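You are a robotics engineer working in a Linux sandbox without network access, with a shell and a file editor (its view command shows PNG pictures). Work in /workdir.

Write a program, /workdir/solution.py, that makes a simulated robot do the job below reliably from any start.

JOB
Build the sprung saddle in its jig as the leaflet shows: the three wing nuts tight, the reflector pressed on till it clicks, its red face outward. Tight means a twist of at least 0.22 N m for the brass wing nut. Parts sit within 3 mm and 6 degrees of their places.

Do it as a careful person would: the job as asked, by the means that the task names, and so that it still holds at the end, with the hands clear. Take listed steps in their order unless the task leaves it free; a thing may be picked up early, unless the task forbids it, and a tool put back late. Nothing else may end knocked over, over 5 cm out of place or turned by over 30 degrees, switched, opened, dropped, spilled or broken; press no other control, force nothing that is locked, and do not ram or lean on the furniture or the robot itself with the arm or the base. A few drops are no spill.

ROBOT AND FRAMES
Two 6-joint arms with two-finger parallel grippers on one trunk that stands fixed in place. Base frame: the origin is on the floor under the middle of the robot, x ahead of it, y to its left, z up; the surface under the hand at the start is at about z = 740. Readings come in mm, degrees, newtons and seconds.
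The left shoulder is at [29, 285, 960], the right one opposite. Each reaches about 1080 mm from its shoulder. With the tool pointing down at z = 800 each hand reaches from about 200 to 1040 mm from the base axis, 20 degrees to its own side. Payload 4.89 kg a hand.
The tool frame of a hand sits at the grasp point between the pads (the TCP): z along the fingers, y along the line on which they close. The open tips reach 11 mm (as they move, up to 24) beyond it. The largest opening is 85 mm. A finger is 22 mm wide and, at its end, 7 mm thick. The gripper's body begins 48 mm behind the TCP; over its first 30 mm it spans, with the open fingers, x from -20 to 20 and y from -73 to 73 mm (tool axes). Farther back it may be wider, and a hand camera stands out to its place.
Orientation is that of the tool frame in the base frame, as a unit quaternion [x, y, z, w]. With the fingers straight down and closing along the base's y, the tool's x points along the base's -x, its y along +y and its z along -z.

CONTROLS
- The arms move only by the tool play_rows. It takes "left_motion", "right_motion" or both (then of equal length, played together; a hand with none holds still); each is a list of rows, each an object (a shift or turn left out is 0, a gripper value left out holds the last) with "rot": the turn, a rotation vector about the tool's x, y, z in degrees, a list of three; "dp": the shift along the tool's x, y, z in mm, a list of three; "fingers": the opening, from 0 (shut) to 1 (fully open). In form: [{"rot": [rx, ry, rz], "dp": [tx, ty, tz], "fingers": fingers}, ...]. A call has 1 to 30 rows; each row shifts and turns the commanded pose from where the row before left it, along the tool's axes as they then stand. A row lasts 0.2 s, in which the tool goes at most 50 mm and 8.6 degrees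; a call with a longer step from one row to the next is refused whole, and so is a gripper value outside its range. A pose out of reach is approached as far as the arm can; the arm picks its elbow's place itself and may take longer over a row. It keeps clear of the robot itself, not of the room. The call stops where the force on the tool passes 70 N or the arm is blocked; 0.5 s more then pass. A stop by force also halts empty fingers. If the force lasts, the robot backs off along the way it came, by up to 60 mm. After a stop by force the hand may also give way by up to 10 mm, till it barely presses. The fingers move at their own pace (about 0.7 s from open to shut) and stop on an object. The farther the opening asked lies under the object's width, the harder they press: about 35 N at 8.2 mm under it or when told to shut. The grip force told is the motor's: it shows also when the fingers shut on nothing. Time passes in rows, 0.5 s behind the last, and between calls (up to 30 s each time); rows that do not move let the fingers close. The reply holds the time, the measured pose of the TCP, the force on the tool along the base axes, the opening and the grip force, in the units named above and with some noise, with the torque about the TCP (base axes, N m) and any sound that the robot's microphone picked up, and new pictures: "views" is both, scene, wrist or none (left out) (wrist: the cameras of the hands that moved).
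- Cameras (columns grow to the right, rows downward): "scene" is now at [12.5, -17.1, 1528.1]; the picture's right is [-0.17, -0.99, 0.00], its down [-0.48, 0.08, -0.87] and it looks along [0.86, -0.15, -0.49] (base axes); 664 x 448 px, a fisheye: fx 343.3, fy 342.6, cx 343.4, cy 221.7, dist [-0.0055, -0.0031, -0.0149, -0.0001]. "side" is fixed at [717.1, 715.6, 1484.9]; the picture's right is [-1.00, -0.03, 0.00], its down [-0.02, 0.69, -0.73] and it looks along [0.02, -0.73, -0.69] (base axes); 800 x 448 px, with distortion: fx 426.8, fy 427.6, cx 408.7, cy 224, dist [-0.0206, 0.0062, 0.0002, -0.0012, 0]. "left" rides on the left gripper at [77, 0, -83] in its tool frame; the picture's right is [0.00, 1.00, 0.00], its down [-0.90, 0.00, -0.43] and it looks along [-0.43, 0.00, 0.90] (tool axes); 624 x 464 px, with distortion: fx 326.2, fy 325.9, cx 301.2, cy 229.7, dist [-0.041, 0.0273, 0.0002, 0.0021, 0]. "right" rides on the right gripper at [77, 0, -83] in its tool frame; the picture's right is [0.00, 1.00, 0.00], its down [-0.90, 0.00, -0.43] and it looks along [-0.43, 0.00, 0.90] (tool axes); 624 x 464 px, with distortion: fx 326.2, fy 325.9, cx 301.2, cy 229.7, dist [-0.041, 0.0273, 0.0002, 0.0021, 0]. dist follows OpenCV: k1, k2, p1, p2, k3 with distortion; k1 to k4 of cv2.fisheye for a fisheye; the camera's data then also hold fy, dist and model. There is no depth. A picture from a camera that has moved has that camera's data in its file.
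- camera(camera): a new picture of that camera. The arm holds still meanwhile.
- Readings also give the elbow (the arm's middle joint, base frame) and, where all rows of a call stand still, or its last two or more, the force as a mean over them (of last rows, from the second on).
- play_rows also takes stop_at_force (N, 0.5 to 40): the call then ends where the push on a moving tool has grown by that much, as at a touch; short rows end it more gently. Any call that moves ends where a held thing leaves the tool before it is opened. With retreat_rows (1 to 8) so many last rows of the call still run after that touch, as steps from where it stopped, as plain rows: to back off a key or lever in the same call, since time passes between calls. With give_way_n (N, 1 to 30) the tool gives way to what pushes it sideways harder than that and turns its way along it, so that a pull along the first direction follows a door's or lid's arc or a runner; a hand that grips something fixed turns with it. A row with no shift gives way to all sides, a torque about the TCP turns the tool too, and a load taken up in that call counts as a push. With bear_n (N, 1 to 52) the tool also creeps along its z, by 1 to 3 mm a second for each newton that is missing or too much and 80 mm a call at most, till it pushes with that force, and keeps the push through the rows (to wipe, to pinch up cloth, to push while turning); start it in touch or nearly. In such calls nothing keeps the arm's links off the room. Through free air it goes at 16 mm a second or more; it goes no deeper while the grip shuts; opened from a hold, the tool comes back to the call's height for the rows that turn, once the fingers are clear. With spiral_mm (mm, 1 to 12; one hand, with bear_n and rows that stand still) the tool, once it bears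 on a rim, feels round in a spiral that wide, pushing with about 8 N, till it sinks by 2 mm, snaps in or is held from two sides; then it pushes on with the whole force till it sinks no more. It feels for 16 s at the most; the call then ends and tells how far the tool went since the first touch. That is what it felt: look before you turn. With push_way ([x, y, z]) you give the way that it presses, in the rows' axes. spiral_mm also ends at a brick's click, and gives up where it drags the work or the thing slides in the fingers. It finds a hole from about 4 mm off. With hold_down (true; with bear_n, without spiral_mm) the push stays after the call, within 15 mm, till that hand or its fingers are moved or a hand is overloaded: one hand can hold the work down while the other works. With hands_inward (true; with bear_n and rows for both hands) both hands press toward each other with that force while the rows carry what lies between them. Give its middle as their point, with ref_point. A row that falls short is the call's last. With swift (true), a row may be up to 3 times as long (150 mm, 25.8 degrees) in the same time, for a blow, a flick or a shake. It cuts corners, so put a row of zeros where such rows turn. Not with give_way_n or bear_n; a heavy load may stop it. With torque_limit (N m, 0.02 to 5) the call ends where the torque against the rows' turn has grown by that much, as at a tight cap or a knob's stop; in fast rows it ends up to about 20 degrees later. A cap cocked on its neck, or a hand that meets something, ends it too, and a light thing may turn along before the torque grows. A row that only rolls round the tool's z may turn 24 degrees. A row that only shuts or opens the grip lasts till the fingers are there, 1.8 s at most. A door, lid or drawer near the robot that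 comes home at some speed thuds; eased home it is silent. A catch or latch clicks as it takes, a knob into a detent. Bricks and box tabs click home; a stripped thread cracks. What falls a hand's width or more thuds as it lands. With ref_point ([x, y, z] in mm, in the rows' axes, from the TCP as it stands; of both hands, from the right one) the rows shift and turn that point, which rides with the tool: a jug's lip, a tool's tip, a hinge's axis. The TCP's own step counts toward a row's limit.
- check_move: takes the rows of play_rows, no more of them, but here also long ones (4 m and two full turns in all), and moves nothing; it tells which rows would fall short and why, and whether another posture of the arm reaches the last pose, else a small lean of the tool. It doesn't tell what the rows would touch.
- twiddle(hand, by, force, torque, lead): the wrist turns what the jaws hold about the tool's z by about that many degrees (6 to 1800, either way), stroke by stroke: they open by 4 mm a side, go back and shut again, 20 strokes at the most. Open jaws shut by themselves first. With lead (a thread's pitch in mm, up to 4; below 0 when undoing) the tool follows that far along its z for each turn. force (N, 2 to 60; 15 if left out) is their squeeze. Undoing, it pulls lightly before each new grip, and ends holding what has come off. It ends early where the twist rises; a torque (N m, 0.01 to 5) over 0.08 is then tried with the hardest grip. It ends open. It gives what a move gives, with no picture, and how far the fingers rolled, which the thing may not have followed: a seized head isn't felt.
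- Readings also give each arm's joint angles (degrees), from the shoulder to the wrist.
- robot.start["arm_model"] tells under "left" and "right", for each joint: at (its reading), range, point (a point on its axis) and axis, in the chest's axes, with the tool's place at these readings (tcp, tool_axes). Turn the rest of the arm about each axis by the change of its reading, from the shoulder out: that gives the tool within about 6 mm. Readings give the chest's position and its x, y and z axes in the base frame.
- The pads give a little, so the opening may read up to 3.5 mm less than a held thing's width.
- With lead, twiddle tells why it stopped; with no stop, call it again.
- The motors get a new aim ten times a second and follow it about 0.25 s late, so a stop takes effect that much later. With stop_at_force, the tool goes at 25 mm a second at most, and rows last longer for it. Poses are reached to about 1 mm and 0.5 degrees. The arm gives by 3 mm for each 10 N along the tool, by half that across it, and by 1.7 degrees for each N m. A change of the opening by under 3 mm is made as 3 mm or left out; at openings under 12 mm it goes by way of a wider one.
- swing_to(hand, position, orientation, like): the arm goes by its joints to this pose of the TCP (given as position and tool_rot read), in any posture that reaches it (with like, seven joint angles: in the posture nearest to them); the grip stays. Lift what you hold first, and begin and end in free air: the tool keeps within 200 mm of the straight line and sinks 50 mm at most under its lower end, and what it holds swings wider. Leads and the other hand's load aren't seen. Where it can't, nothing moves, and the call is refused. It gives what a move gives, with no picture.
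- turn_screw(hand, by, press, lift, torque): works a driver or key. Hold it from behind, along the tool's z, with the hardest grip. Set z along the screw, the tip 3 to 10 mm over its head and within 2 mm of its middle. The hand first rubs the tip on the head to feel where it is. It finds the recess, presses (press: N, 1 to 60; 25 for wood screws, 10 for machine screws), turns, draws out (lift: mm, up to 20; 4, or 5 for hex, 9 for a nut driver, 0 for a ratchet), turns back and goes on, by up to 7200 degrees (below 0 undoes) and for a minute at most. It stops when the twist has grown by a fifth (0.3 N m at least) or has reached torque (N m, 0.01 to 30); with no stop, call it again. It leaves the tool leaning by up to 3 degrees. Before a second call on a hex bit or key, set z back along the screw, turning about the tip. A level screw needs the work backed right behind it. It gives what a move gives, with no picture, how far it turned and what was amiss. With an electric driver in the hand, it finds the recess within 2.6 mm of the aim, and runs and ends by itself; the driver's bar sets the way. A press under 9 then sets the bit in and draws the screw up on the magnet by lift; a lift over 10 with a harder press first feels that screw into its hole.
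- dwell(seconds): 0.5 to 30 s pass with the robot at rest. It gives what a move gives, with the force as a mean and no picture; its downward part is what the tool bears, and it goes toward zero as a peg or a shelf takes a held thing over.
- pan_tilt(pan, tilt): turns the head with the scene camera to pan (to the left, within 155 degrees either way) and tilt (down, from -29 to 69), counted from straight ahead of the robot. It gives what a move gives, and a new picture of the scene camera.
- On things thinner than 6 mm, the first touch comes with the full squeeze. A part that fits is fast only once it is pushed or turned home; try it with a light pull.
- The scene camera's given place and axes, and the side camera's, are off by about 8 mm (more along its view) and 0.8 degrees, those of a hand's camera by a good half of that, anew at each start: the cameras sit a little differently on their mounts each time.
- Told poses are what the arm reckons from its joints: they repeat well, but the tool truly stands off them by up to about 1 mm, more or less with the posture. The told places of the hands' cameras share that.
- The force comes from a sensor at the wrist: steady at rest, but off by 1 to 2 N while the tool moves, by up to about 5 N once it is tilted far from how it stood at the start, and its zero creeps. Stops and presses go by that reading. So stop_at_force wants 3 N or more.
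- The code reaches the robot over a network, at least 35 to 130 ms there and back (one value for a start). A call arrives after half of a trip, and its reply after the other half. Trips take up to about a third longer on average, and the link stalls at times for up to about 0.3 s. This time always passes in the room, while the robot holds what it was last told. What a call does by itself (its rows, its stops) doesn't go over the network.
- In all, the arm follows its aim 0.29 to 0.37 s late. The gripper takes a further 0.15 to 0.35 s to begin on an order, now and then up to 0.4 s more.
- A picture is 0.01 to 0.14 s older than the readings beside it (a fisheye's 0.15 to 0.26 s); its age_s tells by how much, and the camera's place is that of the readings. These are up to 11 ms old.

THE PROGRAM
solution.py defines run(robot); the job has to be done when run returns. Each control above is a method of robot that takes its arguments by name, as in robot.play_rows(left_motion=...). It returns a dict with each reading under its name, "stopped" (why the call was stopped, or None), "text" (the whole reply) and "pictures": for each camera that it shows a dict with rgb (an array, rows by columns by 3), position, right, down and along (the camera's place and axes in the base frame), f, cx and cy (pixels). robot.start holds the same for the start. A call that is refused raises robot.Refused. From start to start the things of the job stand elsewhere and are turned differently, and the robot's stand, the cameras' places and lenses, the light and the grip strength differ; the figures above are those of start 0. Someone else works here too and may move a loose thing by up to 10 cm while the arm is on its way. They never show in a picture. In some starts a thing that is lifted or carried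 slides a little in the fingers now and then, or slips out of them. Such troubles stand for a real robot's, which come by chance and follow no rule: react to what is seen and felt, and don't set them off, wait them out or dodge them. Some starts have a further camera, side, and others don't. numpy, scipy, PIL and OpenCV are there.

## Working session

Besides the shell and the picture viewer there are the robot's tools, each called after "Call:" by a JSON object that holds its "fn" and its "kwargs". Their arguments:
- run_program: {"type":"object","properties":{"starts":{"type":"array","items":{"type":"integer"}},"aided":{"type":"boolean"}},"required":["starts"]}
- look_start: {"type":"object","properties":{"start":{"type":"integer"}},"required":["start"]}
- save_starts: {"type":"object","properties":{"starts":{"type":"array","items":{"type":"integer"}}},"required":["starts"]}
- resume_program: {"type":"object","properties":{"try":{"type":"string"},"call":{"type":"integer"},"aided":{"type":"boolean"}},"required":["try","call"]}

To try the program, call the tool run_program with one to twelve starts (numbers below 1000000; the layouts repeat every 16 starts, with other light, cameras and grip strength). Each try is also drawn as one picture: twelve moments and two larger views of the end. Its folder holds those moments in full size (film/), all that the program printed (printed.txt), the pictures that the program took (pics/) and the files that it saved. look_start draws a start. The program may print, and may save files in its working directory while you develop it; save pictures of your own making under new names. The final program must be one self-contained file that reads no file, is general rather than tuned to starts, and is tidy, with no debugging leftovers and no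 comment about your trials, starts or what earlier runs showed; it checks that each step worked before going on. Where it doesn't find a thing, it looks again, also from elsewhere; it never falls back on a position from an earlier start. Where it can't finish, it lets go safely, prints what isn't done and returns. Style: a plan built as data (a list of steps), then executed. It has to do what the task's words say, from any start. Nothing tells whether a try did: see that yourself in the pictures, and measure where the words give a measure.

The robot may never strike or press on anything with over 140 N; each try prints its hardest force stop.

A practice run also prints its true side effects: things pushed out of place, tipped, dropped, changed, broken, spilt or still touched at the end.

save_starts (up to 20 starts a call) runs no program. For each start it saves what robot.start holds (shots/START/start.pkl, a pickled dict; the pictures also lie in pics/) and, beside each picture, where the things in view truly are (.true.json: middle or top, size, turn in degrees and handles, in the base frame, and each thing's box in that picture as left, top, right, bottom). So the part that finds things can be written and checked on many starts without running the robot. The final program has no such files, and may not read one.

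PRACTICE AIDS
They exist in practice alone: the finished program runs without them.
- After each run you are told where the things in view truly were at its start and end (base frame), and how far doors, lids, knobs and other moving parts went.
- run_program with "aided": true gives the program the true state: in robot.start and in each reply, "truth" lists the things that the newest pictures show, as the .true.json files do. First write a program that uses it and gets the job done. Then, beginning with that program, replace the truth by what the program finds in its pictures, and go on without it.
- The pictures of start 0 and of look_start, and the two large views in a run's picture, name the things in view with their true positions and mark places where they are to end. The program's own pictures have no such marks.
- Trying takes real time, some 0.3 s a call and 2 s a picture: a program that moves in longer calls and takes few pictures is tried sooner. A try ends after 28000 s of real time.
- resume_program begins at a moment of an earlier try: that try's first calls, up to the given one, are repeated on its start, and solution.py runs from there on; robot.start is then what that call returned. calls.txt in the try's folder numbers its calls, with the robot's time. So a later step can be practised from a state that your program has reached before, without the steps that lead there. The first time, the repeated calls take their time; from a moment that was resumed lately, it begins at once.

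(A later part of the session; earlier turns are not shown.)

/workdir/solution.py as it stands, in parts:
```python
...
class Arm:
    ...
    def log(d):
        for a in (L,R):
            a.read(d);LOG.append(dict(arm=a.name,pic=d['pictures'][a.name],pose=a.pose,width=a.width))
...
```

```bash
cd /workdir && cat dev/src/20_shapes.py dev/src/40_arm.py
```

```text
# ---------------------------------------------------------------- the kit, the jig and the hand as solids
# A part's origin is the middle of its foot as assembled, z up; x points to the saddle's nose.

BLACK, RED, BRASS, CREAM, STEEL, COIL, WOOD, TOP, ANY = range(9)
STUDS = {"nose": (86.2, 0.0), "rear left": (-62.0, 45.0), "rear right": (-62.0, -45.0)}
STUD_TOP, SHELL_FLOOR, BOARD_THICK, PLATE = 91.6, 4.0, 9.0, 3.0
TAB_X, TAB_TOP = -106.0, 21.5
BOARD = (-400.0, 396.0, -150.0, 150.0)


def chamfered(inner, outer, height, c):
    return [(inner, 0), (outer - 1.5 * c, 0), (outer, c), (outer, height - c), (outer - 1.5 * c, height),
            (inner, height)]


def make_frame():
    pieces = [tube(11.5, 14.5, PLATE, 34, BLACK), tube(0, 21, 0, PLATE, BLACK),
              block((-115, 0), (-11.1, 11.1), (0, PLATE), BLACK),
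              block((TAB_X - 1.25, TAB_X + 1.25), (-7, 7), (PLATE, TAB_TOP), ANY)]
    for p in STUDS.values():
        pieces += [tube(4.9, 15, 0, PLATE, BLACK, shift(*p)),
                   block((0, np.hypot(*p) - 8), (-9.1, 9.1), (0, PLATE), BLACK, turn(Z, heading(p)))]
    return Solid(*pieces, cell=1.0)


def make_nut():
    wing = [(7, 2.5), (17.7, 8.8), (19, 19.6), (17.1, 22), (11.5, 22), (7, 11.3)]
    return Solid(lathe([(4.3, 0), (9.8, 0), (8, 12.7), (4.3, 12.7)], BRASS, spacing=1.5),
                 *[prism(wing, -1.8, 1.8, BRASS, turn(Z, a) @ turn(X, 90), 1.5) for a in (0, 180)])


def make_reflector():
    return Solid(block((-7, 7), (-22, 22), (0, 29), BLACK), block((-9, -7), (-20, 20), (1.8, 27.2), RED))


def make_shell():
    """The tray as its floor and the top edge of its rim, and the three studs."""
    joint = np.arccos(50.2 / 140.2)
    outline = [(-48.8 + 84.7 * np.cos(a), 84.7 * np.sin(a)) for a in np.linspace(joint, 2 * np.pi - joint, 40)]
    outline += [(91.4 + 34.5 * np.cos(a), 34.5 * np.sin(a)) for a in np.linspace(-joint, joint, 16)]
    tray = prism(outline, 0, SHELL_FLOOR, RED, spacing=5)
    tray.edges = tray.edges[tray.edges[:, 3, 2] > 0.9]
    tray.edges[:, 0, 2] = 15.4
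    stud = [(0, 0), (3.95, 0), (3.95, STUD_TOP - 0.7), (3.1, STUD_TOP), (0, STUD_TOP)]
    return Solid(tray, *[lathe(stud, ANY, shift(*p)) for p in STUDS.values()], cell=1.2)


SOLIDS = {
    "buffer": Solid(lathe(chamfered(4.55, 11.95, 9.8, 0.9), CREAM, spacing=1.5)),
    "seat": Solid(lathe([(4.55, 0), (18.4, 0), (20, 1.1), (20, 7.7), (18.4, 8.8), (11.7, 8.8), (11.7, 12.1),
                         (10.1, 13.2), (4.55, 13.2)], BLACK)),
    "spacer": Solid(lathe(chamfered(4.6, 8.9, 54, 0.4), BRASS)),
    "spring": Solid(lathe([(12.7, 1), (14, 0), (15.1, 0), (16.5, 1), (16.5, 46.5), (15.1, 47.5), (14, 47.5),
                           (12.7, 46.5)], COIL), cell=0.8),
    "cup": Solid(lathe([(4.5, 0), (10.1, 0), (11.7, 1.1), (11.7, 4.4), (18.95, 4.4), (18.95, 11.2), (17.2, 12.4),
                        (4.5, 12.4)], STEEL)),
    "frame": make_frame(),
    "nut": make_nut(),
    "post": Solid(lathe(chamfered(9.55, 10.95, 104.8, 0.4), ANY)),
    "collar": Solid(lathe(chamfered(11.45, 16.95, 13.8, 0.7), RED)),
    "reflector": make_reflector(),
}
SHELL = make_shell()
SLOT = Solid(block((-1.8, 1.8), (-7.6, 7.6), (0, 0.4), ANY))

# A finger's origin is the middle of its pad's end, with y from the pad's face outward.
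PAD_OUTLINE = [(-11, -37.5), (11, -37.5), (11, -3), (10.1, -0.9), (8, 0), (-8, 0), (-10.1, -0.9), (-11, -3)]
PAD = prism(PAD_OUTLINE, -6.6, 0, BLACK, turn(X, 90))
FINGER = Solid(PAD, block((-8.5, 8.5), (6, 14), (-38, -5), BLACK),
               prism([(0, -85), (42, -85), (34, -41), (14, -35), (0, -38)], -19.5, 19.5, BLACK,
                     turn(Z, 90) @ turn(X, 90), 4), cell=1.0)
PALM = Solid(block((-20, 20), (-40, 40), (-100, -48), BLACK), block((-57, -30), (-16, 16), (-120, -82), BLACK),
             block((36, 93), (-16, 16), (-122, -81), BLACK), tube(0, 42, -190, -98, BLACK), cell=3.0)
NOMINAL_MOUNT = shift(77, 0, -83) @ turn(Y, -25.5) @ turn(Z, 90)


def tip_reach(width):
    """How far the finger tips reach beyond the TCP at this opening."""
    return np.sqrt(57.15 ** 2 - (width / 2 - 5.6) ** 2) - 32.7


def finger_poses(width):
    return [turn(Z, side) @ shift(0, width / 2, tip_reach(width)) for side in (0, 180)]


# ---------------------------------------------------------------- arms

DOWN = turn(Y, 180)


def hand_pose(position, yaw=0.0, lean=0.0):
    """Fingers down with the camera on the robot's side, leaned away from the robot and then turned by yaw."""
    return shift(*position) @ turn(Z, yaw) @ turn(Y, -lean) @ DOWN


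def hand_yaw(pose):
    return heading((align(pose[:3, 2], -Z) @ pose)[:3, 0] * -1)


def wrap(degrees, period=360.0):
    return (degrees + period / 2) % period - period / 2


class Arm:
    def __init__(self, robot, name):
        self.robot, self.name, self.side = robot, name, 1 if name == "left" else -1
        start = robot.start
        joints = np.array(start["arm_model"][name]["point"])
        self.base = np.array(start["chest position"]) + joints[0]
        self.mount = NOMINAL_MOUNT
        self.read(start)

    def read(self, reply):
        self.reply = reply
        self.pose = shift(*reply[self.name + "_position"])
        self.pose[:3, :3] = Rotation.from_quat(reply[self.name + "_tool_rot"]).as_matrix()
        self.width = reply[self.name + "_width"]
        self.force = np.array(reply[self.name + "_wrist_force"])
        return reply

    def posture(self, pose):
        """For a tool pose: how far the arm is stretched (817 mm at most), and the last joint's angle."""
        along = pose[:3, 2]
        wrist = pose[:3, 3] - 242 * along - self.base
        bearing = heading(wrist) + self.side * np.degrees(np.arcsin(133 / max(134, np.hypot(*wrist[:2]))))
        across = turn(Z, bearing)[:3, 1]
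        link = unit(np.cross(along, across))
        stretch = np.linalg.norm(wrist + self.side * 133 * across - 100 * link)
        return stretch, heading([-pose[:3, 0] @ link, pose[:3, 1] @ link])

    def reaches(self, pose):
        stretch, roll = self.posture(pose)
        return 330 < stretch < 810 and abs(roll) < 168

    def between(self, start, goal, shares):
        """Poses on the straight way from start to goal, rolling the way that the last joint can."""
        tilt = rotvec(align(start[:3, 2], goal[:3, 2]))
        roll = rotvec(inverse(turn(tilt) @ start) @ goal)[2]
        roll += 360 * round((self.posture(start)[1] - self.posture(goal)[1] - roll) / 360)
        poses = [turn(tilt, s) @ start @ turn(Z, roll * s) for s in shares]
        for pose, s in zip(poses, shares):
            pose[:3, 3] = start[:3, 3] + s * (goal[:3, 3] - start[:3, 3])
        return poses

    def rows(self, goals, pace=48.0):
        rows, at = [], self.pose
        for goal in goals:
            eighths = self.between(at, goal, np.linspace(0, 1, 9))
            swing = 8 * rotvec(inverse(eighths[0]) @ eighths[1])
            count = int(max(np.linalg.norm(goal[:3, 3] - at[:3, 3]) / pace, np.linalg.norm(swing) / 8.3)) + 1
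            for pose in self.between(at, goal, np.arange(1, count + 1) / count):
                step, at = inverse(at) @ pose, pose
                rows.append({"dp": step[:3, 3].tolist(), "rot": rotvec(step).tolist()})
        return rows

    def play(self, rows, **options):
        return self.read(self.robot.play_rows(**{self.name + "_motion": rows}, **options))
```

```bash
cd /workdir && cat dev/dims.py; cat dev/rect.py; tail -60 solution.py
```

```text
"""offline: fit shape parameters to pictures"""
import sys; sys.path.insert(0,'/workdir/dev')
from rect import *
exec(open('/workdir/dev/src/10_geometry.py').read())
class V:
    def __init__(s,l,x):
        s.l=l;s.set(x);p=l['pic'];s.K=Kof(p);s.d=p['dist']
        im=cv2.GaussianBlur(p['rgb'].astype(np.float32),(0,0),0.6)
        s.gx=cv2.Scharr(im,cv2.CV_32F,1,0)/32;s.gy=cv2.Scharr(im,cv2.CV_32F,0,1)/32
    def set(s,x): s.C,s.c=cam(s.l,np.array(x,float))
    def proj(s,P):
        q=(P-s.c)@s.C;x=q[:,0]/q[:,2];y=q[:,1]/q[:,2];r=x*x+y*y;k=s.d
        f=1+k[0]*r+k[1]*r*r
        return np.c_[(x*f+2*k[2]*x*y+k[3]*(r+2*x*x))*s.K[0,0]+s.K[0,2],(y*f+k[2]*(r+2*y*y)+2*k[3]*x*y)*s.K[1,1]+s.K[1,2]]
def contour(S,T,v):
    eye=carry(inverse(T),v.c);e=S.edges;w=eye-e[:,0];a=np.sum(w*e[:,2],1)>0;b=np.sum(w*e[:,3],1)>0
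    i=np.flatnonzero((a!=b)|(a&b&S.sharp));i=i[~S.hides(e[i,0],eye)]
    return i
def overlay(v,items,box=None,s=4,g=0.7):
    im=(255*(v.l['pic']['rgb']/255)**g).astype(np.uint8)
    U=np.concatenate([v.proj(carry(T,S.edges[contour(S,T,v),0])) for S,T in items])
    if box is None:
        c=(U.min(0)+U.max(0))/2;h=(U.max(0)-U.min(0)).max()/2+8;s=470/(2*h)
    else: c=np.array(box[:2]);h=box[2];s=box[3]
    A=np.array([[s,0,-s*(c[0]-h)],[0,s,-s*(c[1]-h)]])
    im=cv2.warpAffine(im,A,(int(2*h*s),int(2*h*s)),flags=cv2.INTER_CUBIC)
    for u in U@A[:,:2].T+A[:,2]: cv2.circle(im,(int(u[0]*16),int(u[1]*16)),16,(0,255,0),-1,cv2.LINE_AA,4)
    return im
def match(v,P,W,R):
    u=v.proj(P);t=unit(v.proj(P+W*0.1)-u);n=np.c_[t[:,1],-t[:,0]]
    s=np.arange(-R-.5,R+.6,0.5);q=(u[:,None]+n[:,None]*s[:,None]).astype(np.float32)
    gx=cv2.remap(v.gx,q,None,cv2.INTER_CUBIC);gy=cv2.remap(v.gy,q,None,cv2.INTER_CUBIC)
    f=np.linalg.norm(gx*n[:,None,:1]+gy*n[:,None,1:],axis=2);ft=np.linalg.norm(gx*t[:,None,:1]+gy*t[:,None,1:],axis=2)
    pk=(f[:,1:-1]>=f[:,:-2])&(f[:,1:-1]>f[:,2:])&(f[:,1:-1]>2*ft[:,1:-1])
    sc=np.sqrt(f[:,1:-1])*pk*np.exp(-(s[1:-1]/R)**2*1.5);k=sc.argmax(1)+1;r=np.arange(len(P))
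    a,b,c=f[r,k-1],f[r,k],f[r,k+1];off=s[k]+0.25*(a-c)/np.minimum(a-2*b+c,-1e-6)
    w=(sc.max(1)>0)*b*b/(b*b+16)*(b>1.5)
    return u+n*off[:,None],n,w
def fitdims(make,x0,views,free=None,Rs=(5,3,2,1.5,1.5),prior=0.05):
    """make(x)->(Solid,T); numerical derivative through nearest-sample lookup"""
    from scipy.spatial import cKDTree
    names=list(x0);x=dict(x0);free=free or names
    for R in Rs:
        S,T=make(**x);E=S.edges;P=carry(T,E[:,0]);D=[]
        tree=np.c_[E[:,0],E[:,1]*3,E[:,2]*3,E[:,3]*3]
        for k in free:
            S2,T2=make(**{**x,k:x[k]+0.02});E2=S2.edges
            j=cKDTree(np.c_[E2[:,0],E2[:,1]*3,E2[:,2]*3,E2[:,3]*3]).query(tree)[1]
            d=(carry(T2,E2[j,0])-P)/0.02;d[np.linalg.norm(d,axis=1)>4]=0;D.append(d)
        A=[];B=[];W=[]
        for v in views:
            i=contour(S,T,v);u=v.proj(P[i]);i=i[(u[:,0]>5)&(u[:,0]<618)&(u[:,1]>5)&(u[:,1]<458)]
            if not len(i):continue
            q,n,w=match(v,P[i],E[i,1]@T[:3,:3].T,R);u=v.proj(P[i])
            A.append(np.array([np.sum((v.proj(P[i]+d[i]*0.01)-u)*n,1)*100 for d in D]).T);B.append(np.sum((q-u)*n,1));W.append(w)
        A,B,W=map(np.concatenate,(A,B,W));dx=np.zeros(len(free))
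        for _ in range(6):
            w=W/(1+((B-A@dx)/(R/3))**2);H=A.T@(A*w[:,None])+prior*np.eye(len(free));dx=np.linalg.solve(H,A.T@(B*w))
        for k,d in zip(free,dx): x[k]+=d
    print({k:round(float(v),2) for k,v in x.items()},'med',np.median(np.abs(B[W>0.3])).round(2),(W>0.3).mean().round(2))
    return x
def tip_of(w): return -32.7+np.sqrt(57.15**2-(w/2-5.6)**2)
def padsolid(w):
    t=tip_of(w);h=w/2+0.05;r=3.0
    o=[(-11,t-37.5),(11,t-37.5),(11,t-r),(11-0.3*r,t-0.3*r),(11-r,t),(r-11,t),(0.3*r-11,t-0.3*r),(-11,t-r)]
    return Solid(*[prism(o,*sorted((s*h,s*(h+6.6))),0,turn(X,90)) for s in(1,-1)],cell=1)
def toolT(l):
    R,t=toolpose(l);T=np.eye(4);T[:3,:3]=R;T[:3,3]=t;return T
def mountfit(ls,x):
    vs=[V(l,x) for l in ls];x=np.array(x,float);Ss=[padsolid(l['rd'][l['arm']+'_width']) for l in ls]
    for R in (20,14,9,6,4,3,2,1.5,1.5):
        A=[];B=[];W=[]
        for v,S in zip(vs,Ss):
            v.set(x);T=toolT(v.l);i=contour(S,T,v);e=S.edges[i];P=carry(T,e[:,0])
            q,n,w=match(v,P,e[:,1]@T[:3,:3].T,R);u=v.proj(P);J=[]
            for k in range(6):
                v.set(x+0.01*np.eye(6)[k]);J.append(np.sum((v.proj(P)-u)*n,1)*100)
            A.append(np.array(J).T);B.append(np.sum((q-u)*n,1));W.append(w)
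        A,B,W=map(np.concatenate,(A,B,W));dx=np.zeros(6)
        for _ in range(8):
            w=W/(1+((B-A@dx)/(R/3))**2);H=A.T@(A*w[:,None])+np.diag([.01]*3+[R*R]*3);dx=np.linalg.solve(H,A.T@(B*w))
        x+=dx
    print(x,np.median(np.abs(B[W>.3])),np.sqrt(np.diag(np.linalg.inv(H)))*0.2)
    return x
import sys; sys.path.insert(0,'/workdir/dev')
from ba import *
def cam(l,x):
    R,t=toolpose(l); M=Rot.from_rotvec(np.radians(x[3:6])).as_matrix()@M0
    return R@M,t+R@(np.array([77,0,-83])+x[:3])
def rect(l,x,o,u,v,ur,vr,s=4,g=0.7,grid=10):
    C,c=cam(l,np.array(x));o,u,v=map(np.array,(o,u,v))
    U,V=np.meshgrid(np.arange(ur[0]*s,ur[1]*s)/s,np.arange(vr[1]*s,vr[0]*s,-1)/s)
    P=(o+U[...,None]*u+V[...,None]*v-c)@C
    uv=cv2.projectPoints(P.reshape(-1,3),np.zeros(3),np.zeros(3),Kof(l['pic']),l['pic']['dist'])[0].reshape(*U.shape,2).astype(np.float32)
    im=cv2.remap(l['pic']['rgb'],uv,None,cv2.INTER_CUBIC);im=(255*(im/255)**g).astype(np.uint8)
    ov=im.copy()
    for a in range(int(np.ceil(ur[0]/grid))*grid,ur[1],grid):
        X=int((a-ur[0])*s);cv2.line(ov,(X,0),(X,im.shape[0]),(0,255,255),1)
    for a in range(int(np.ceil(vr[0]/grid))*grid,vr[1],grid):
        Y=int((vr[1]-a)*s);cv2.line(ov,(0,Y),(im.shape[1],Y),(0,255,255),1)
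    im=cv2.addWeighted(im,0.75,ov,0.25,0)
    for a in range(int(np.ceil(ur[0]/grid))*grid,ur[1],grid): cv2.putText(im,str(a),(int((a-ur[0])*s),10),0,0.35,(0,0,255))
    for a in range(int(np.ceil(vr[0]/grid))*grid,vr[1],grid): cv2.putText(im,str(a),(0,int((vr[1]-a)*s)),0,0.35,(0,0,255))
    return im
def show(ims,f='tmp/a.png',cols=2):
    h=max(i.shape[0] for i in ims);w=max(i.shape[1] for i in ims)
    out=np.zeros((h*((len(ims)+cols-1)//cols),w*cols,3),np.uint8)
    for k,i in enumerate(ims): out[k//cols*h:k//cols*h+i.shape[0],k%cols*w:k%cols*w+i.shape[1]]=i
    cv2.imwrite(f,out[...,::-1])
XL=[-3.391,1.467,4.914,0.369,0.068,0.033]
    def read(self, reply):
        self.reply = reply
        self.pose = shift(*reply[self.name + "_position"])
        self.pose[:3, :3] = Rotation.from_quat(reply[self.name + "_tool_rot"]).as_matrix()
        self.width = reply[self.name + "_width"]
        self.force = np.array(reply[self.name + "_wrist_force"])
        return reply

    def posture(self, pose):
        """For a tool pose: how far the arm is stretched (817 mm at most), and the last joint's angle."""
        along = pose[:3, 2]
        wrist = pose[:3, 3] - 242 * along - self.base
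        bearing = heading(wrist) + self.side * np.degrees(np.arcsin(127 / max(128, np.hypot(*wrist[:2]))))
        across = turn(Z, bearing)[:3, 1]
        link = unit(np.cross(along, across))
        stretch = np.linalg.norm(wrist + self.side * 127 * across - 100 * link)
        return stretch, heading([-pose[:3, 0] @ link, pose[:3, 1] @ link])

    def reaches(self, pose):
        stretch, roll = self.posture(pose)
        return 330 < stretch < 810 and abs(roll) < 168

    def between(self, start, goal, shares):
        """Poses on the straight way from start to goal, rolling the way that the last joint can."""
        tilt = rotvec(align(start[:3, 2], goal[:3, 2]))
        roll = rotvec(inverse(turn(tilt) @ start) @ goal)[2]
        roll += 360 * round((self.posture(start)[1] - self.posture(goal)[1] - roll) / 360)
        poses = [turn(tilt, s) @ start @ turn(Z, roll * s) for s in shares]
        for pose, s in zip(poses, shares):
            pose[:3, 3] = start[:3, 3] + s * (goal[:3, 3] - start[:3, 3])
        return poses

    def rows(self, goals, pace=48.0):
        rows, at = [], self.pose
        for goal in goals:
            eighths = self.between(at, goal, np.linspace(0, 1, 9))
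            swing = 8 * rotvec(inverse(eighths[0]) @ eighths[1])
            count = int(max(np.linalg.norm(goal[:3, 3] - at[:3, 3]) / pace, np.linalg.norm(swing) / 8.3)) + 1
            for pose in self.between(at, goal, np.arange(1, count + 1) / count):
                step, at = inverse(at) @ pose, pose
                rows.append({"dp": step[:3, 3].tolist(), "rot": rotvec(step).tolist()})
        return rows

    def play(self, rows, **options):
        return self.read(self.robot.play_rows(**{self.name + "_motion": rows}, **options))
import pickle,time
def run(robot):
    t0=time.time()
    L,R=Arm(robot,'left'),Arm(robot,'right');LOG=[]
    def log(d):
        for a in (L,R):
            a.read(d);LOG.append(dict(arm=a.name,pic=d['pictures'][a.name],pose=a.pose,width=a.width))
    log(robot.start)
    c=np.mean([t['centre'][1] for t in robot.start['truth'] if t['name']=='seat post'] or [355])-355 if 'truth' in robot.start else 0
    for (x,y,z),f in [((590,170,1000),0.3),((590,420,1000),1),((720,420,1000),0.3),((860,400,960),1),((850,170,960),1),((720,170,1000),0)]:
        a=L.rows([hand_pose((x,y+c,z))]);b=R.rows([hand_pose((x,-y+c,z))])
        n=max(len(a),len(b))+2
        a+=[{'dp':[0,0,0]}]*(n-len(a));b+=[{'dp':[0,0,0]}]*(n-len(b));a[0]['fingers']=b[0]['fingers']=f
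        t=time.time();d=robot.play_rows(left_motion=a,right_motion=b,views='wrist');log(d)
    pickle.dump(LOG,open('log.pkl','wb'));print(t0%10000,time.time()%10000)
```

View /workdir/start0/pics/000_scene.png

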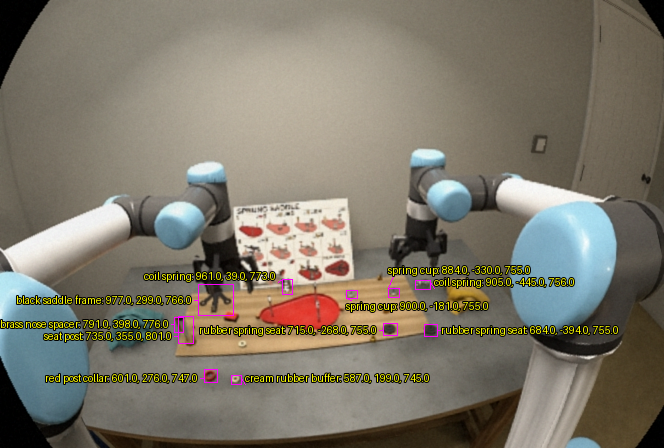

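```bash
cd /workdir && cat dev/ba.py; cat shots/0/pics/*left*.true.json | head -c 2500; echo; ls shots/0/pics runs runs/007_start5 runs/007_start5/pics
```

```text
import pickle,numpy as np,cv2,sys
from scipy.spatial.transform import Rotation as Rot
from scipy.optimize import least_squares
np.set_printoptions(precision=3,suppress=True,linewidth=160)
a=np.radians(25.5); 
M0=np.array([[0,1,0],[-np.cos(a),0,-np.sin(a)],[-np.sin(a),0,np.cos(a)]]).T
def toolpose(l):
    p=l['pic'];C=np.c_[p['right'],p['down'],p['along']]
    U,_,V=np.linalg.svd(C);C=U@V
    R=C@M0.T
    return R,p['position']-R@[77,0,-83]
def Kof(p): return np.array([[p['f'],0,p['cx']],[0,p['fy'],p['cy']],[0,0,1]])
def calib(L,arm,verbose=True):
    V=[l for l in L if l['arm']==arm and l['tag']!='fing']
    sift=cv2.SIFT_create(contrastThreshold=0.01,enable_precise_upscale=True)
    F=[]
    for l in V:
        g=cv2.cvtColor(l['pic']['rgb'],cv2.COLOR_RGB2GRAY)
        k,d=sift.detectAndCompute(g,None)
        uv=np.array([x.pt for x in k])
        n=cv2.undistortPoints(uv[:,None],Kof(l['pic']),l['pic']['dist'])[:,0]
        F.append((np.c_[n,np.ones(len(n))],d))
    P=[toolpose(l) for l in V]
    I=[];J=[];A=[];B=[]
    bf=cv2.BFMatcher()
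    for i in range(len(V)):
        for j in range(i):
            ci=P[i][1]+P[i][0]@[77,0,-83];cj=P[j][1]+P[j][0]@[77,0,-83]
            if np.linalg.norm(ci-cj)<30: continue
            for m,n in bf.knnMatch(F[i][1],F[j][1],k=2):
                if m.distance<0.7*n.distance:
                    I.append(i);J.append(j);A.append(F[i][0][m.queryIdx]);B.append(F[j][0][m.trainIdx])
    I,J,A,B=map(np.array,(I,J,A,B))
    Rs=np.array([p[0] for p in P]);ts=np.array([p[1] for p in P])
    def geo(x):
        M=Rot.from_rotvec(np.radians(x[3:6])).as_matrix()@M0;c=ts+Rs@(np.array([77,0,-83])+x[:3]);C=Rs@M
        a=np.einsum('nij,nj->ni',C[I],A);b=np.einsum('nij,nj->ni',C[J],B)
        a/=np.linalg.norm(a,axis=1)[:,None];b/=np.linalg.norm(b,axis=1)[:,None]
        n=np.cross(a,b);nn=np.linalg.norm(n,axis=1)+1e-9;d=c[J]-c[I]
        s=np.einsum('ni,ni->n',np.cross(d,b),n)/nn**2;t=np.einsum('ni,ni->n',np.cross(d,a),n)/nn**2
        e=np.einsum('ni,ni->n',d,n)/nn
        return e/np.maximum(np.hypot(s,t),50)*326,c[I]+a*s[:,None],s,nn
    e,X,s,nn=geo(np.zeros(6))
    ok=(np.abs(e)<12)&(X[:,2]>715)&(X[:,2]<900)&(s>60)&(nn>0.15)
    x=np.zeros(6)
    for sc in (3,1,0.3):
        x=least_squares(lambda x:np.r_[geo(x)[0][ok],x[:3]*0.02],x,loss='cauchy',f_scale=sc).x
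    e,X,s,nn=geo(x); ok&=np.abs(e)<1
    if verbose:
        print(arm,ok.sum(),x,'rms',e[ok].std())
        h,b=np.histogram(X[ok,2],np.arange(730,760));print(dict(zip(b.tolist(),h.tolist())))
    return x
if __name__=='__main__':
    L=pickle.load(open(sys.argv[1],'rb'))
    for arm in('left','right'): calib(L,arm)
{"time_s": 0.0, "things": [{"name": "rubber spring seat", "centre": [684.0, -394.0, 755.0], "size": [40.0, 40.0, 13.0], "yaw": 118.0, "tilt": 0, "foot_top_z": [749.0, 762.0]}, {"name": "coil spring", "centre": [961.0, 39.0, 773.0], "size": [34.0, 34.0, 48.0], "yaw": -87.0, "tilt": 0, "foot_top_z": [749.0, 797.0], "box": [212, 357, 240, 395]}, {"name": "spring cup", "centre": [900.0, -181.0, 755.0], "size": [38.0, 38.0, 12.0], "yaw": -42.0, "tilt": 0, "foot_top_z": [749.0, 761.0], "box": [62, 323, 92, 347]}, {"name": "rubber spring seat", "centre": [715.0, -268.0, 755.0], "size": [40.0, 40.0, 13.0], "yaw": 57.0, "tilt": 0, "foot_top_z": [749.0, 762.0], "box": [-21, 212, -15, 231]}, {"name": "coil spring", "centre": [905.0, -445.0, 756.0], "size": [34.0, 34.0, 48.0], "yaw": -6.0, "tilt": 90, "foot_top_z": [736.0, 777.0]}, {"name": "spring cup", "centre": [884.0, -330.0, 755.0], "size": [38.0, 38.0, 12.0], "yaw": 50.0, "tilt": 0, "foot_top_z": [749.0, 761.0], "box": [-21, 317, -11, 338]}, {"name": "cream rubber buffer", "centre": [713.0, 183.0, 754.0], "size": [24.0, 23.0, 10.0], "yaw": -124.0, "tilt": 0, "foot_top_z": [749.0, 759.0], "box": [318, 209, 338, 229]}, {"name": "cream rubber buffer", "centre": [587.0, 199.0, 745.0], "size": [24.0, 23.0, 10.0], "yaw": 24.0, "tilt": 0, "foot_top_z": [740.0, 750.0], "box": [335, 96, 358, 121]}, {"name": "cream rubber buffer", "centre": [766.0, 204.0, 754.0], "size": [24.0, 23.0, 10.0], "yaw": 77.0, "tilt": 0, "foot_top_z":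 [749.0, 759.0], "box": [333, 247, 352, 267]}, {"name": "cream rubber buffer", "centre": [779.0, 263.0, 754.0], "size": [24.0, 23.0, 10.0], "yaw": -100.0, "tilt": 0, "foot_top_z": [749.0, 759.0], "box": [378, 256, 398, 276]}, {"name": "brass nose spacer", "centre": [791.0, 398.0, 776.0], "size": [18.0, 17.0, 54.0], "yaw": -102.0, "tilt": 0, "foot_top_z": [749.0, 803.0], "box": [480, 269, 518, 303]}, {"name": "black saddle frame", "centre": [977.0, 299.0, 766.0], "size": [216.0, 119.0, 34.0], "yaw": -179.0, "tilt": 0, "foot_top_z": [749.0, 783.0], "box": [359, 318, 426, 418]}, {"name": "seat post", "centre": [735.0, 355.0, 801.0], "size": [22.0, 22.0, 105.0], "yaw": -90.0, "tilt": 0, "foot_top_z": [749.0, 854.0], "box": [459, 230, 524, 290]}, {"name": "red post collar", "centre": [601.0, 276.0, 747.0], "size": [34.0, 32.0, 14.0], "yaw": 140.0, "tilt": 0, "foot_top_z": [740.0, 754.0], "box": [399, 104, 435, 139]}, {"name": "brass wing nut", "centre": [681.0, -209.0, 760.0], "size": [38.0, 19.0, 22.0],
runs:
002_start0
004_start0
005_start0
006_start1
006_start2
006_start3
006_start4
007_start10
007_start11
007_start12
007_start13
007_start14
007_start15
007_start16
007_start5
007_start6
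007_start7
007_start8
007_start9

runs/007_start5:
calls.txt
film
film.png
log.pkl
pics
printed.txt
solution.py

runs/007_start5/pics:
000_left.json
000_left.png
000_right.json
000_right.png
000_scene.json
000_scene.png
000_side.json
000_side.png
001_left.json
001_left.png
001_right.json
001_right.png
002_left.json
002_left.png
002_right.json
002_right.png
003_left.json
003_left.png
003_right.json
003_right.png
005_left.json
005_left.png
005_right.json
005_right.png
006_left.json
006_left.png
006_right.json
006_right.png
007_left.json
007_left.png
007_right.json
007_right.png

shots/0/pics:
000_left.json
000_left.png
000_left.true.json
000_right.json
000_right.png
000_right.true.json
000_scene.json
000_scene.png
000_scene.true.json
000_side.json
000_side.png
000_side.true.json
```

```bash
cd /workdir && cat > dev/data.py <<'EOF'
import pickle,json,glob,numpy as np,cv2
np.set_printoptions(precision=2,suppress=True,linewidth=170)
def survey(n):
    n=n or 16
    return pickle.load(open(f'/workdir/runs/{"006" if n<5 else "007"}_start{n}/log.pkl','rb'))
def truth(n):
    return json.load(open(glob.glob(f'/workdir/shots/{n%16}/pics/*left*.true.json')[0]))['things']
def show(ims,f='/workdir/tmp/a.png',cols=2):
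    h=max(i.shape[0] for i in ims);w=max(i.shape[1] for i in ims)
    out=np.zeros((h*((len(ims)+cols-1)//cols),w*cols,3),np.uint8)
    for k,i in enumerate(ims):
        if i.ndim==2: i=np.dstack([i]*3)
        out[k//cols*h:k//cols*h+i.shape[0],k%cols*w:k%cols*w+i.shape[1]]=i
    cv2.imwrite(f,out[...,::-1])
EOF
python -c "
import sys;sys.path.insert(0,'dev')
from data import *
L=survey(5)
show([L[i]['pic']['rgb'] for i in (2,4,6,8,3,5,7,9,10)],cols=3)
print(L[2]['pic'].keys(),L[2]['pic']['dist'])
for t in truth(5):print(t)
"
```

```text
dict_keys(['position', 'right', 'down', 'along', 'f', 'cx', 'cy', 'fy', 'dist', 'model', 'age_s', 'rgb']) [-0.04  0.03  0.    0.    0.  ]
{'name': 'rubber spring seat', 'centre': [714.0, -348.0, 751.0], 'size': [40.0, 40.0, 13.0], 'yaw': -123.0, 'tilt': 15, 'foot_top_z': [738.0, 765.0]}
{'name': 'coil spring', 'centre': [955.0, -190.0, 773.0], 'size': [34.0, 34.0, 48.0], 'yaw': -90.0, 'tilt': 0, 'foot_top_z': [749.0, 797.0], 'box': [35, 353, 72, 385]}
{'name': 'spring cup', 'centre': [1003.0, -120.0, 755.0], 'size': [38.0, 38.0, 12.0], 'yaw': -175.0, 'tilt': 0, 'foot_top_z': [749.0, 761.0]}
{'name': 'rubber spring seat', 'centre': [801.0, -312.0, 755.0], 'size': [40.0, 40.0, 13.0], 'yaw': -55.0, 'tilt': 0, 'foot_top_z': [749.0, 762.0]}
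{'name': 'coil spring', 'centre': [922.0, -263.0, 773.0], 'size': [34.0, 34.0, 48.0], 'yaw': -168.0, 'tilt': 0, 'foot_top_z': [749.0, 797.0], 'box': [-16, 337, 25, 372]}
{'name': 'spring cup', 'centre': [870.0, -265.0, 755.0], 'size': [38.0, 38.0, 12.0], 'yaw': -90.0, 'tilt': 0, 'foot_top_z': [749.0, 761.0], 'box': [-14, 314, 15, 334]}
{'name': 'cream rubber buffer', 'centre': [780.0, 185.0, 754.0], 'size': [24.0, 23.0, 10.0], 'yaw': -90.0, 'tilt': 0, 'foot_top_z': [749.0, 759.0], 'box': [257, 273, 274, 289]}
{'name': 'cream rubber buffer', 'centre': [759.0, 239.0, 754.0], 'size': [24.0, 23.0, 10.0], 'yaw': -15.0, 'tilt': 0, 'foot_top_z': [749.0, 759.0], 'box': [292, 261, 308, 277]}
{'name': 'cream rubber buffer', 'centre': [852.0, 198.0, 754.0], 'size': [24.0, 23.0, 10.0], 'yaw': -40.0, 'tilt': 0, 'foot_top_z': [749.0, 759.0], 'box': [268, 310, 282, 325]}
{'name': 'cream rubber buffer', 'centre': [838.0, 243.0, 754.0], 'size': [24.0, 23.0, 10.0], 'yaw': -90.0, 'tilt': 0, 'foot_top_z': [749.0, 759.0], 'box': [295, 303, 310, 318]}
{'name': 'brass nose spacer', 'centre': [837.0, 334.0, 776.0], 'size': [18.0, 17.0, 54.0], 'yaw': 163.0, 'tilt': 0, 'foot_top_z': [749.0, 803.0], 'box': [352, 305, 370, 336]}
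{'name': 'black saddle frame', 'centre': [952.0, 279.0, 766.0], 'size': [216.0, 119.0, 34.0], 'yaw': -90.0, 'tilt': 0, 'foot_top_z': [749.0, 783.0], 'box': [261, 334, 383, 384]}
{'name': 'seat post', 'centre': [785.0, 355.0, 801.0], 'size': [22.0, 22.0, 105.0], 'yaw': -90.0, 'tilt': 0, 'foot_top_z': [749.0, 854.0], 'box': [368, 281, 399, 336]}
{'name': 'red post collar', 'centre': [580.0, 258.0, 747.0], 'size': [34.0, 32.0, 14.0], 'yaw': 131.0, 'tilt': 0, 'foot_top_z': [740.0, 754.0], 'box': [303, 136, 329, 165]}
{'name': 'brass wing nut', 'centre': [778.0, -421.0, 749.0], 'size': [38.0, 19.0, 22.0], 'yaw': 166.0, 'tilt': 90, 'foot_top_z': [733.0, 765.0]}
{'name': 'brass wing nut', 'centre': [968.0, -339.0, 760.0], 'size': [38.0, 19.0, 22.0], 'yaw': 75.0, 'tilt': 0, 'foot_top_z': [749.0, 771.0], 'box': [-22, 359, -10, 375]}
```

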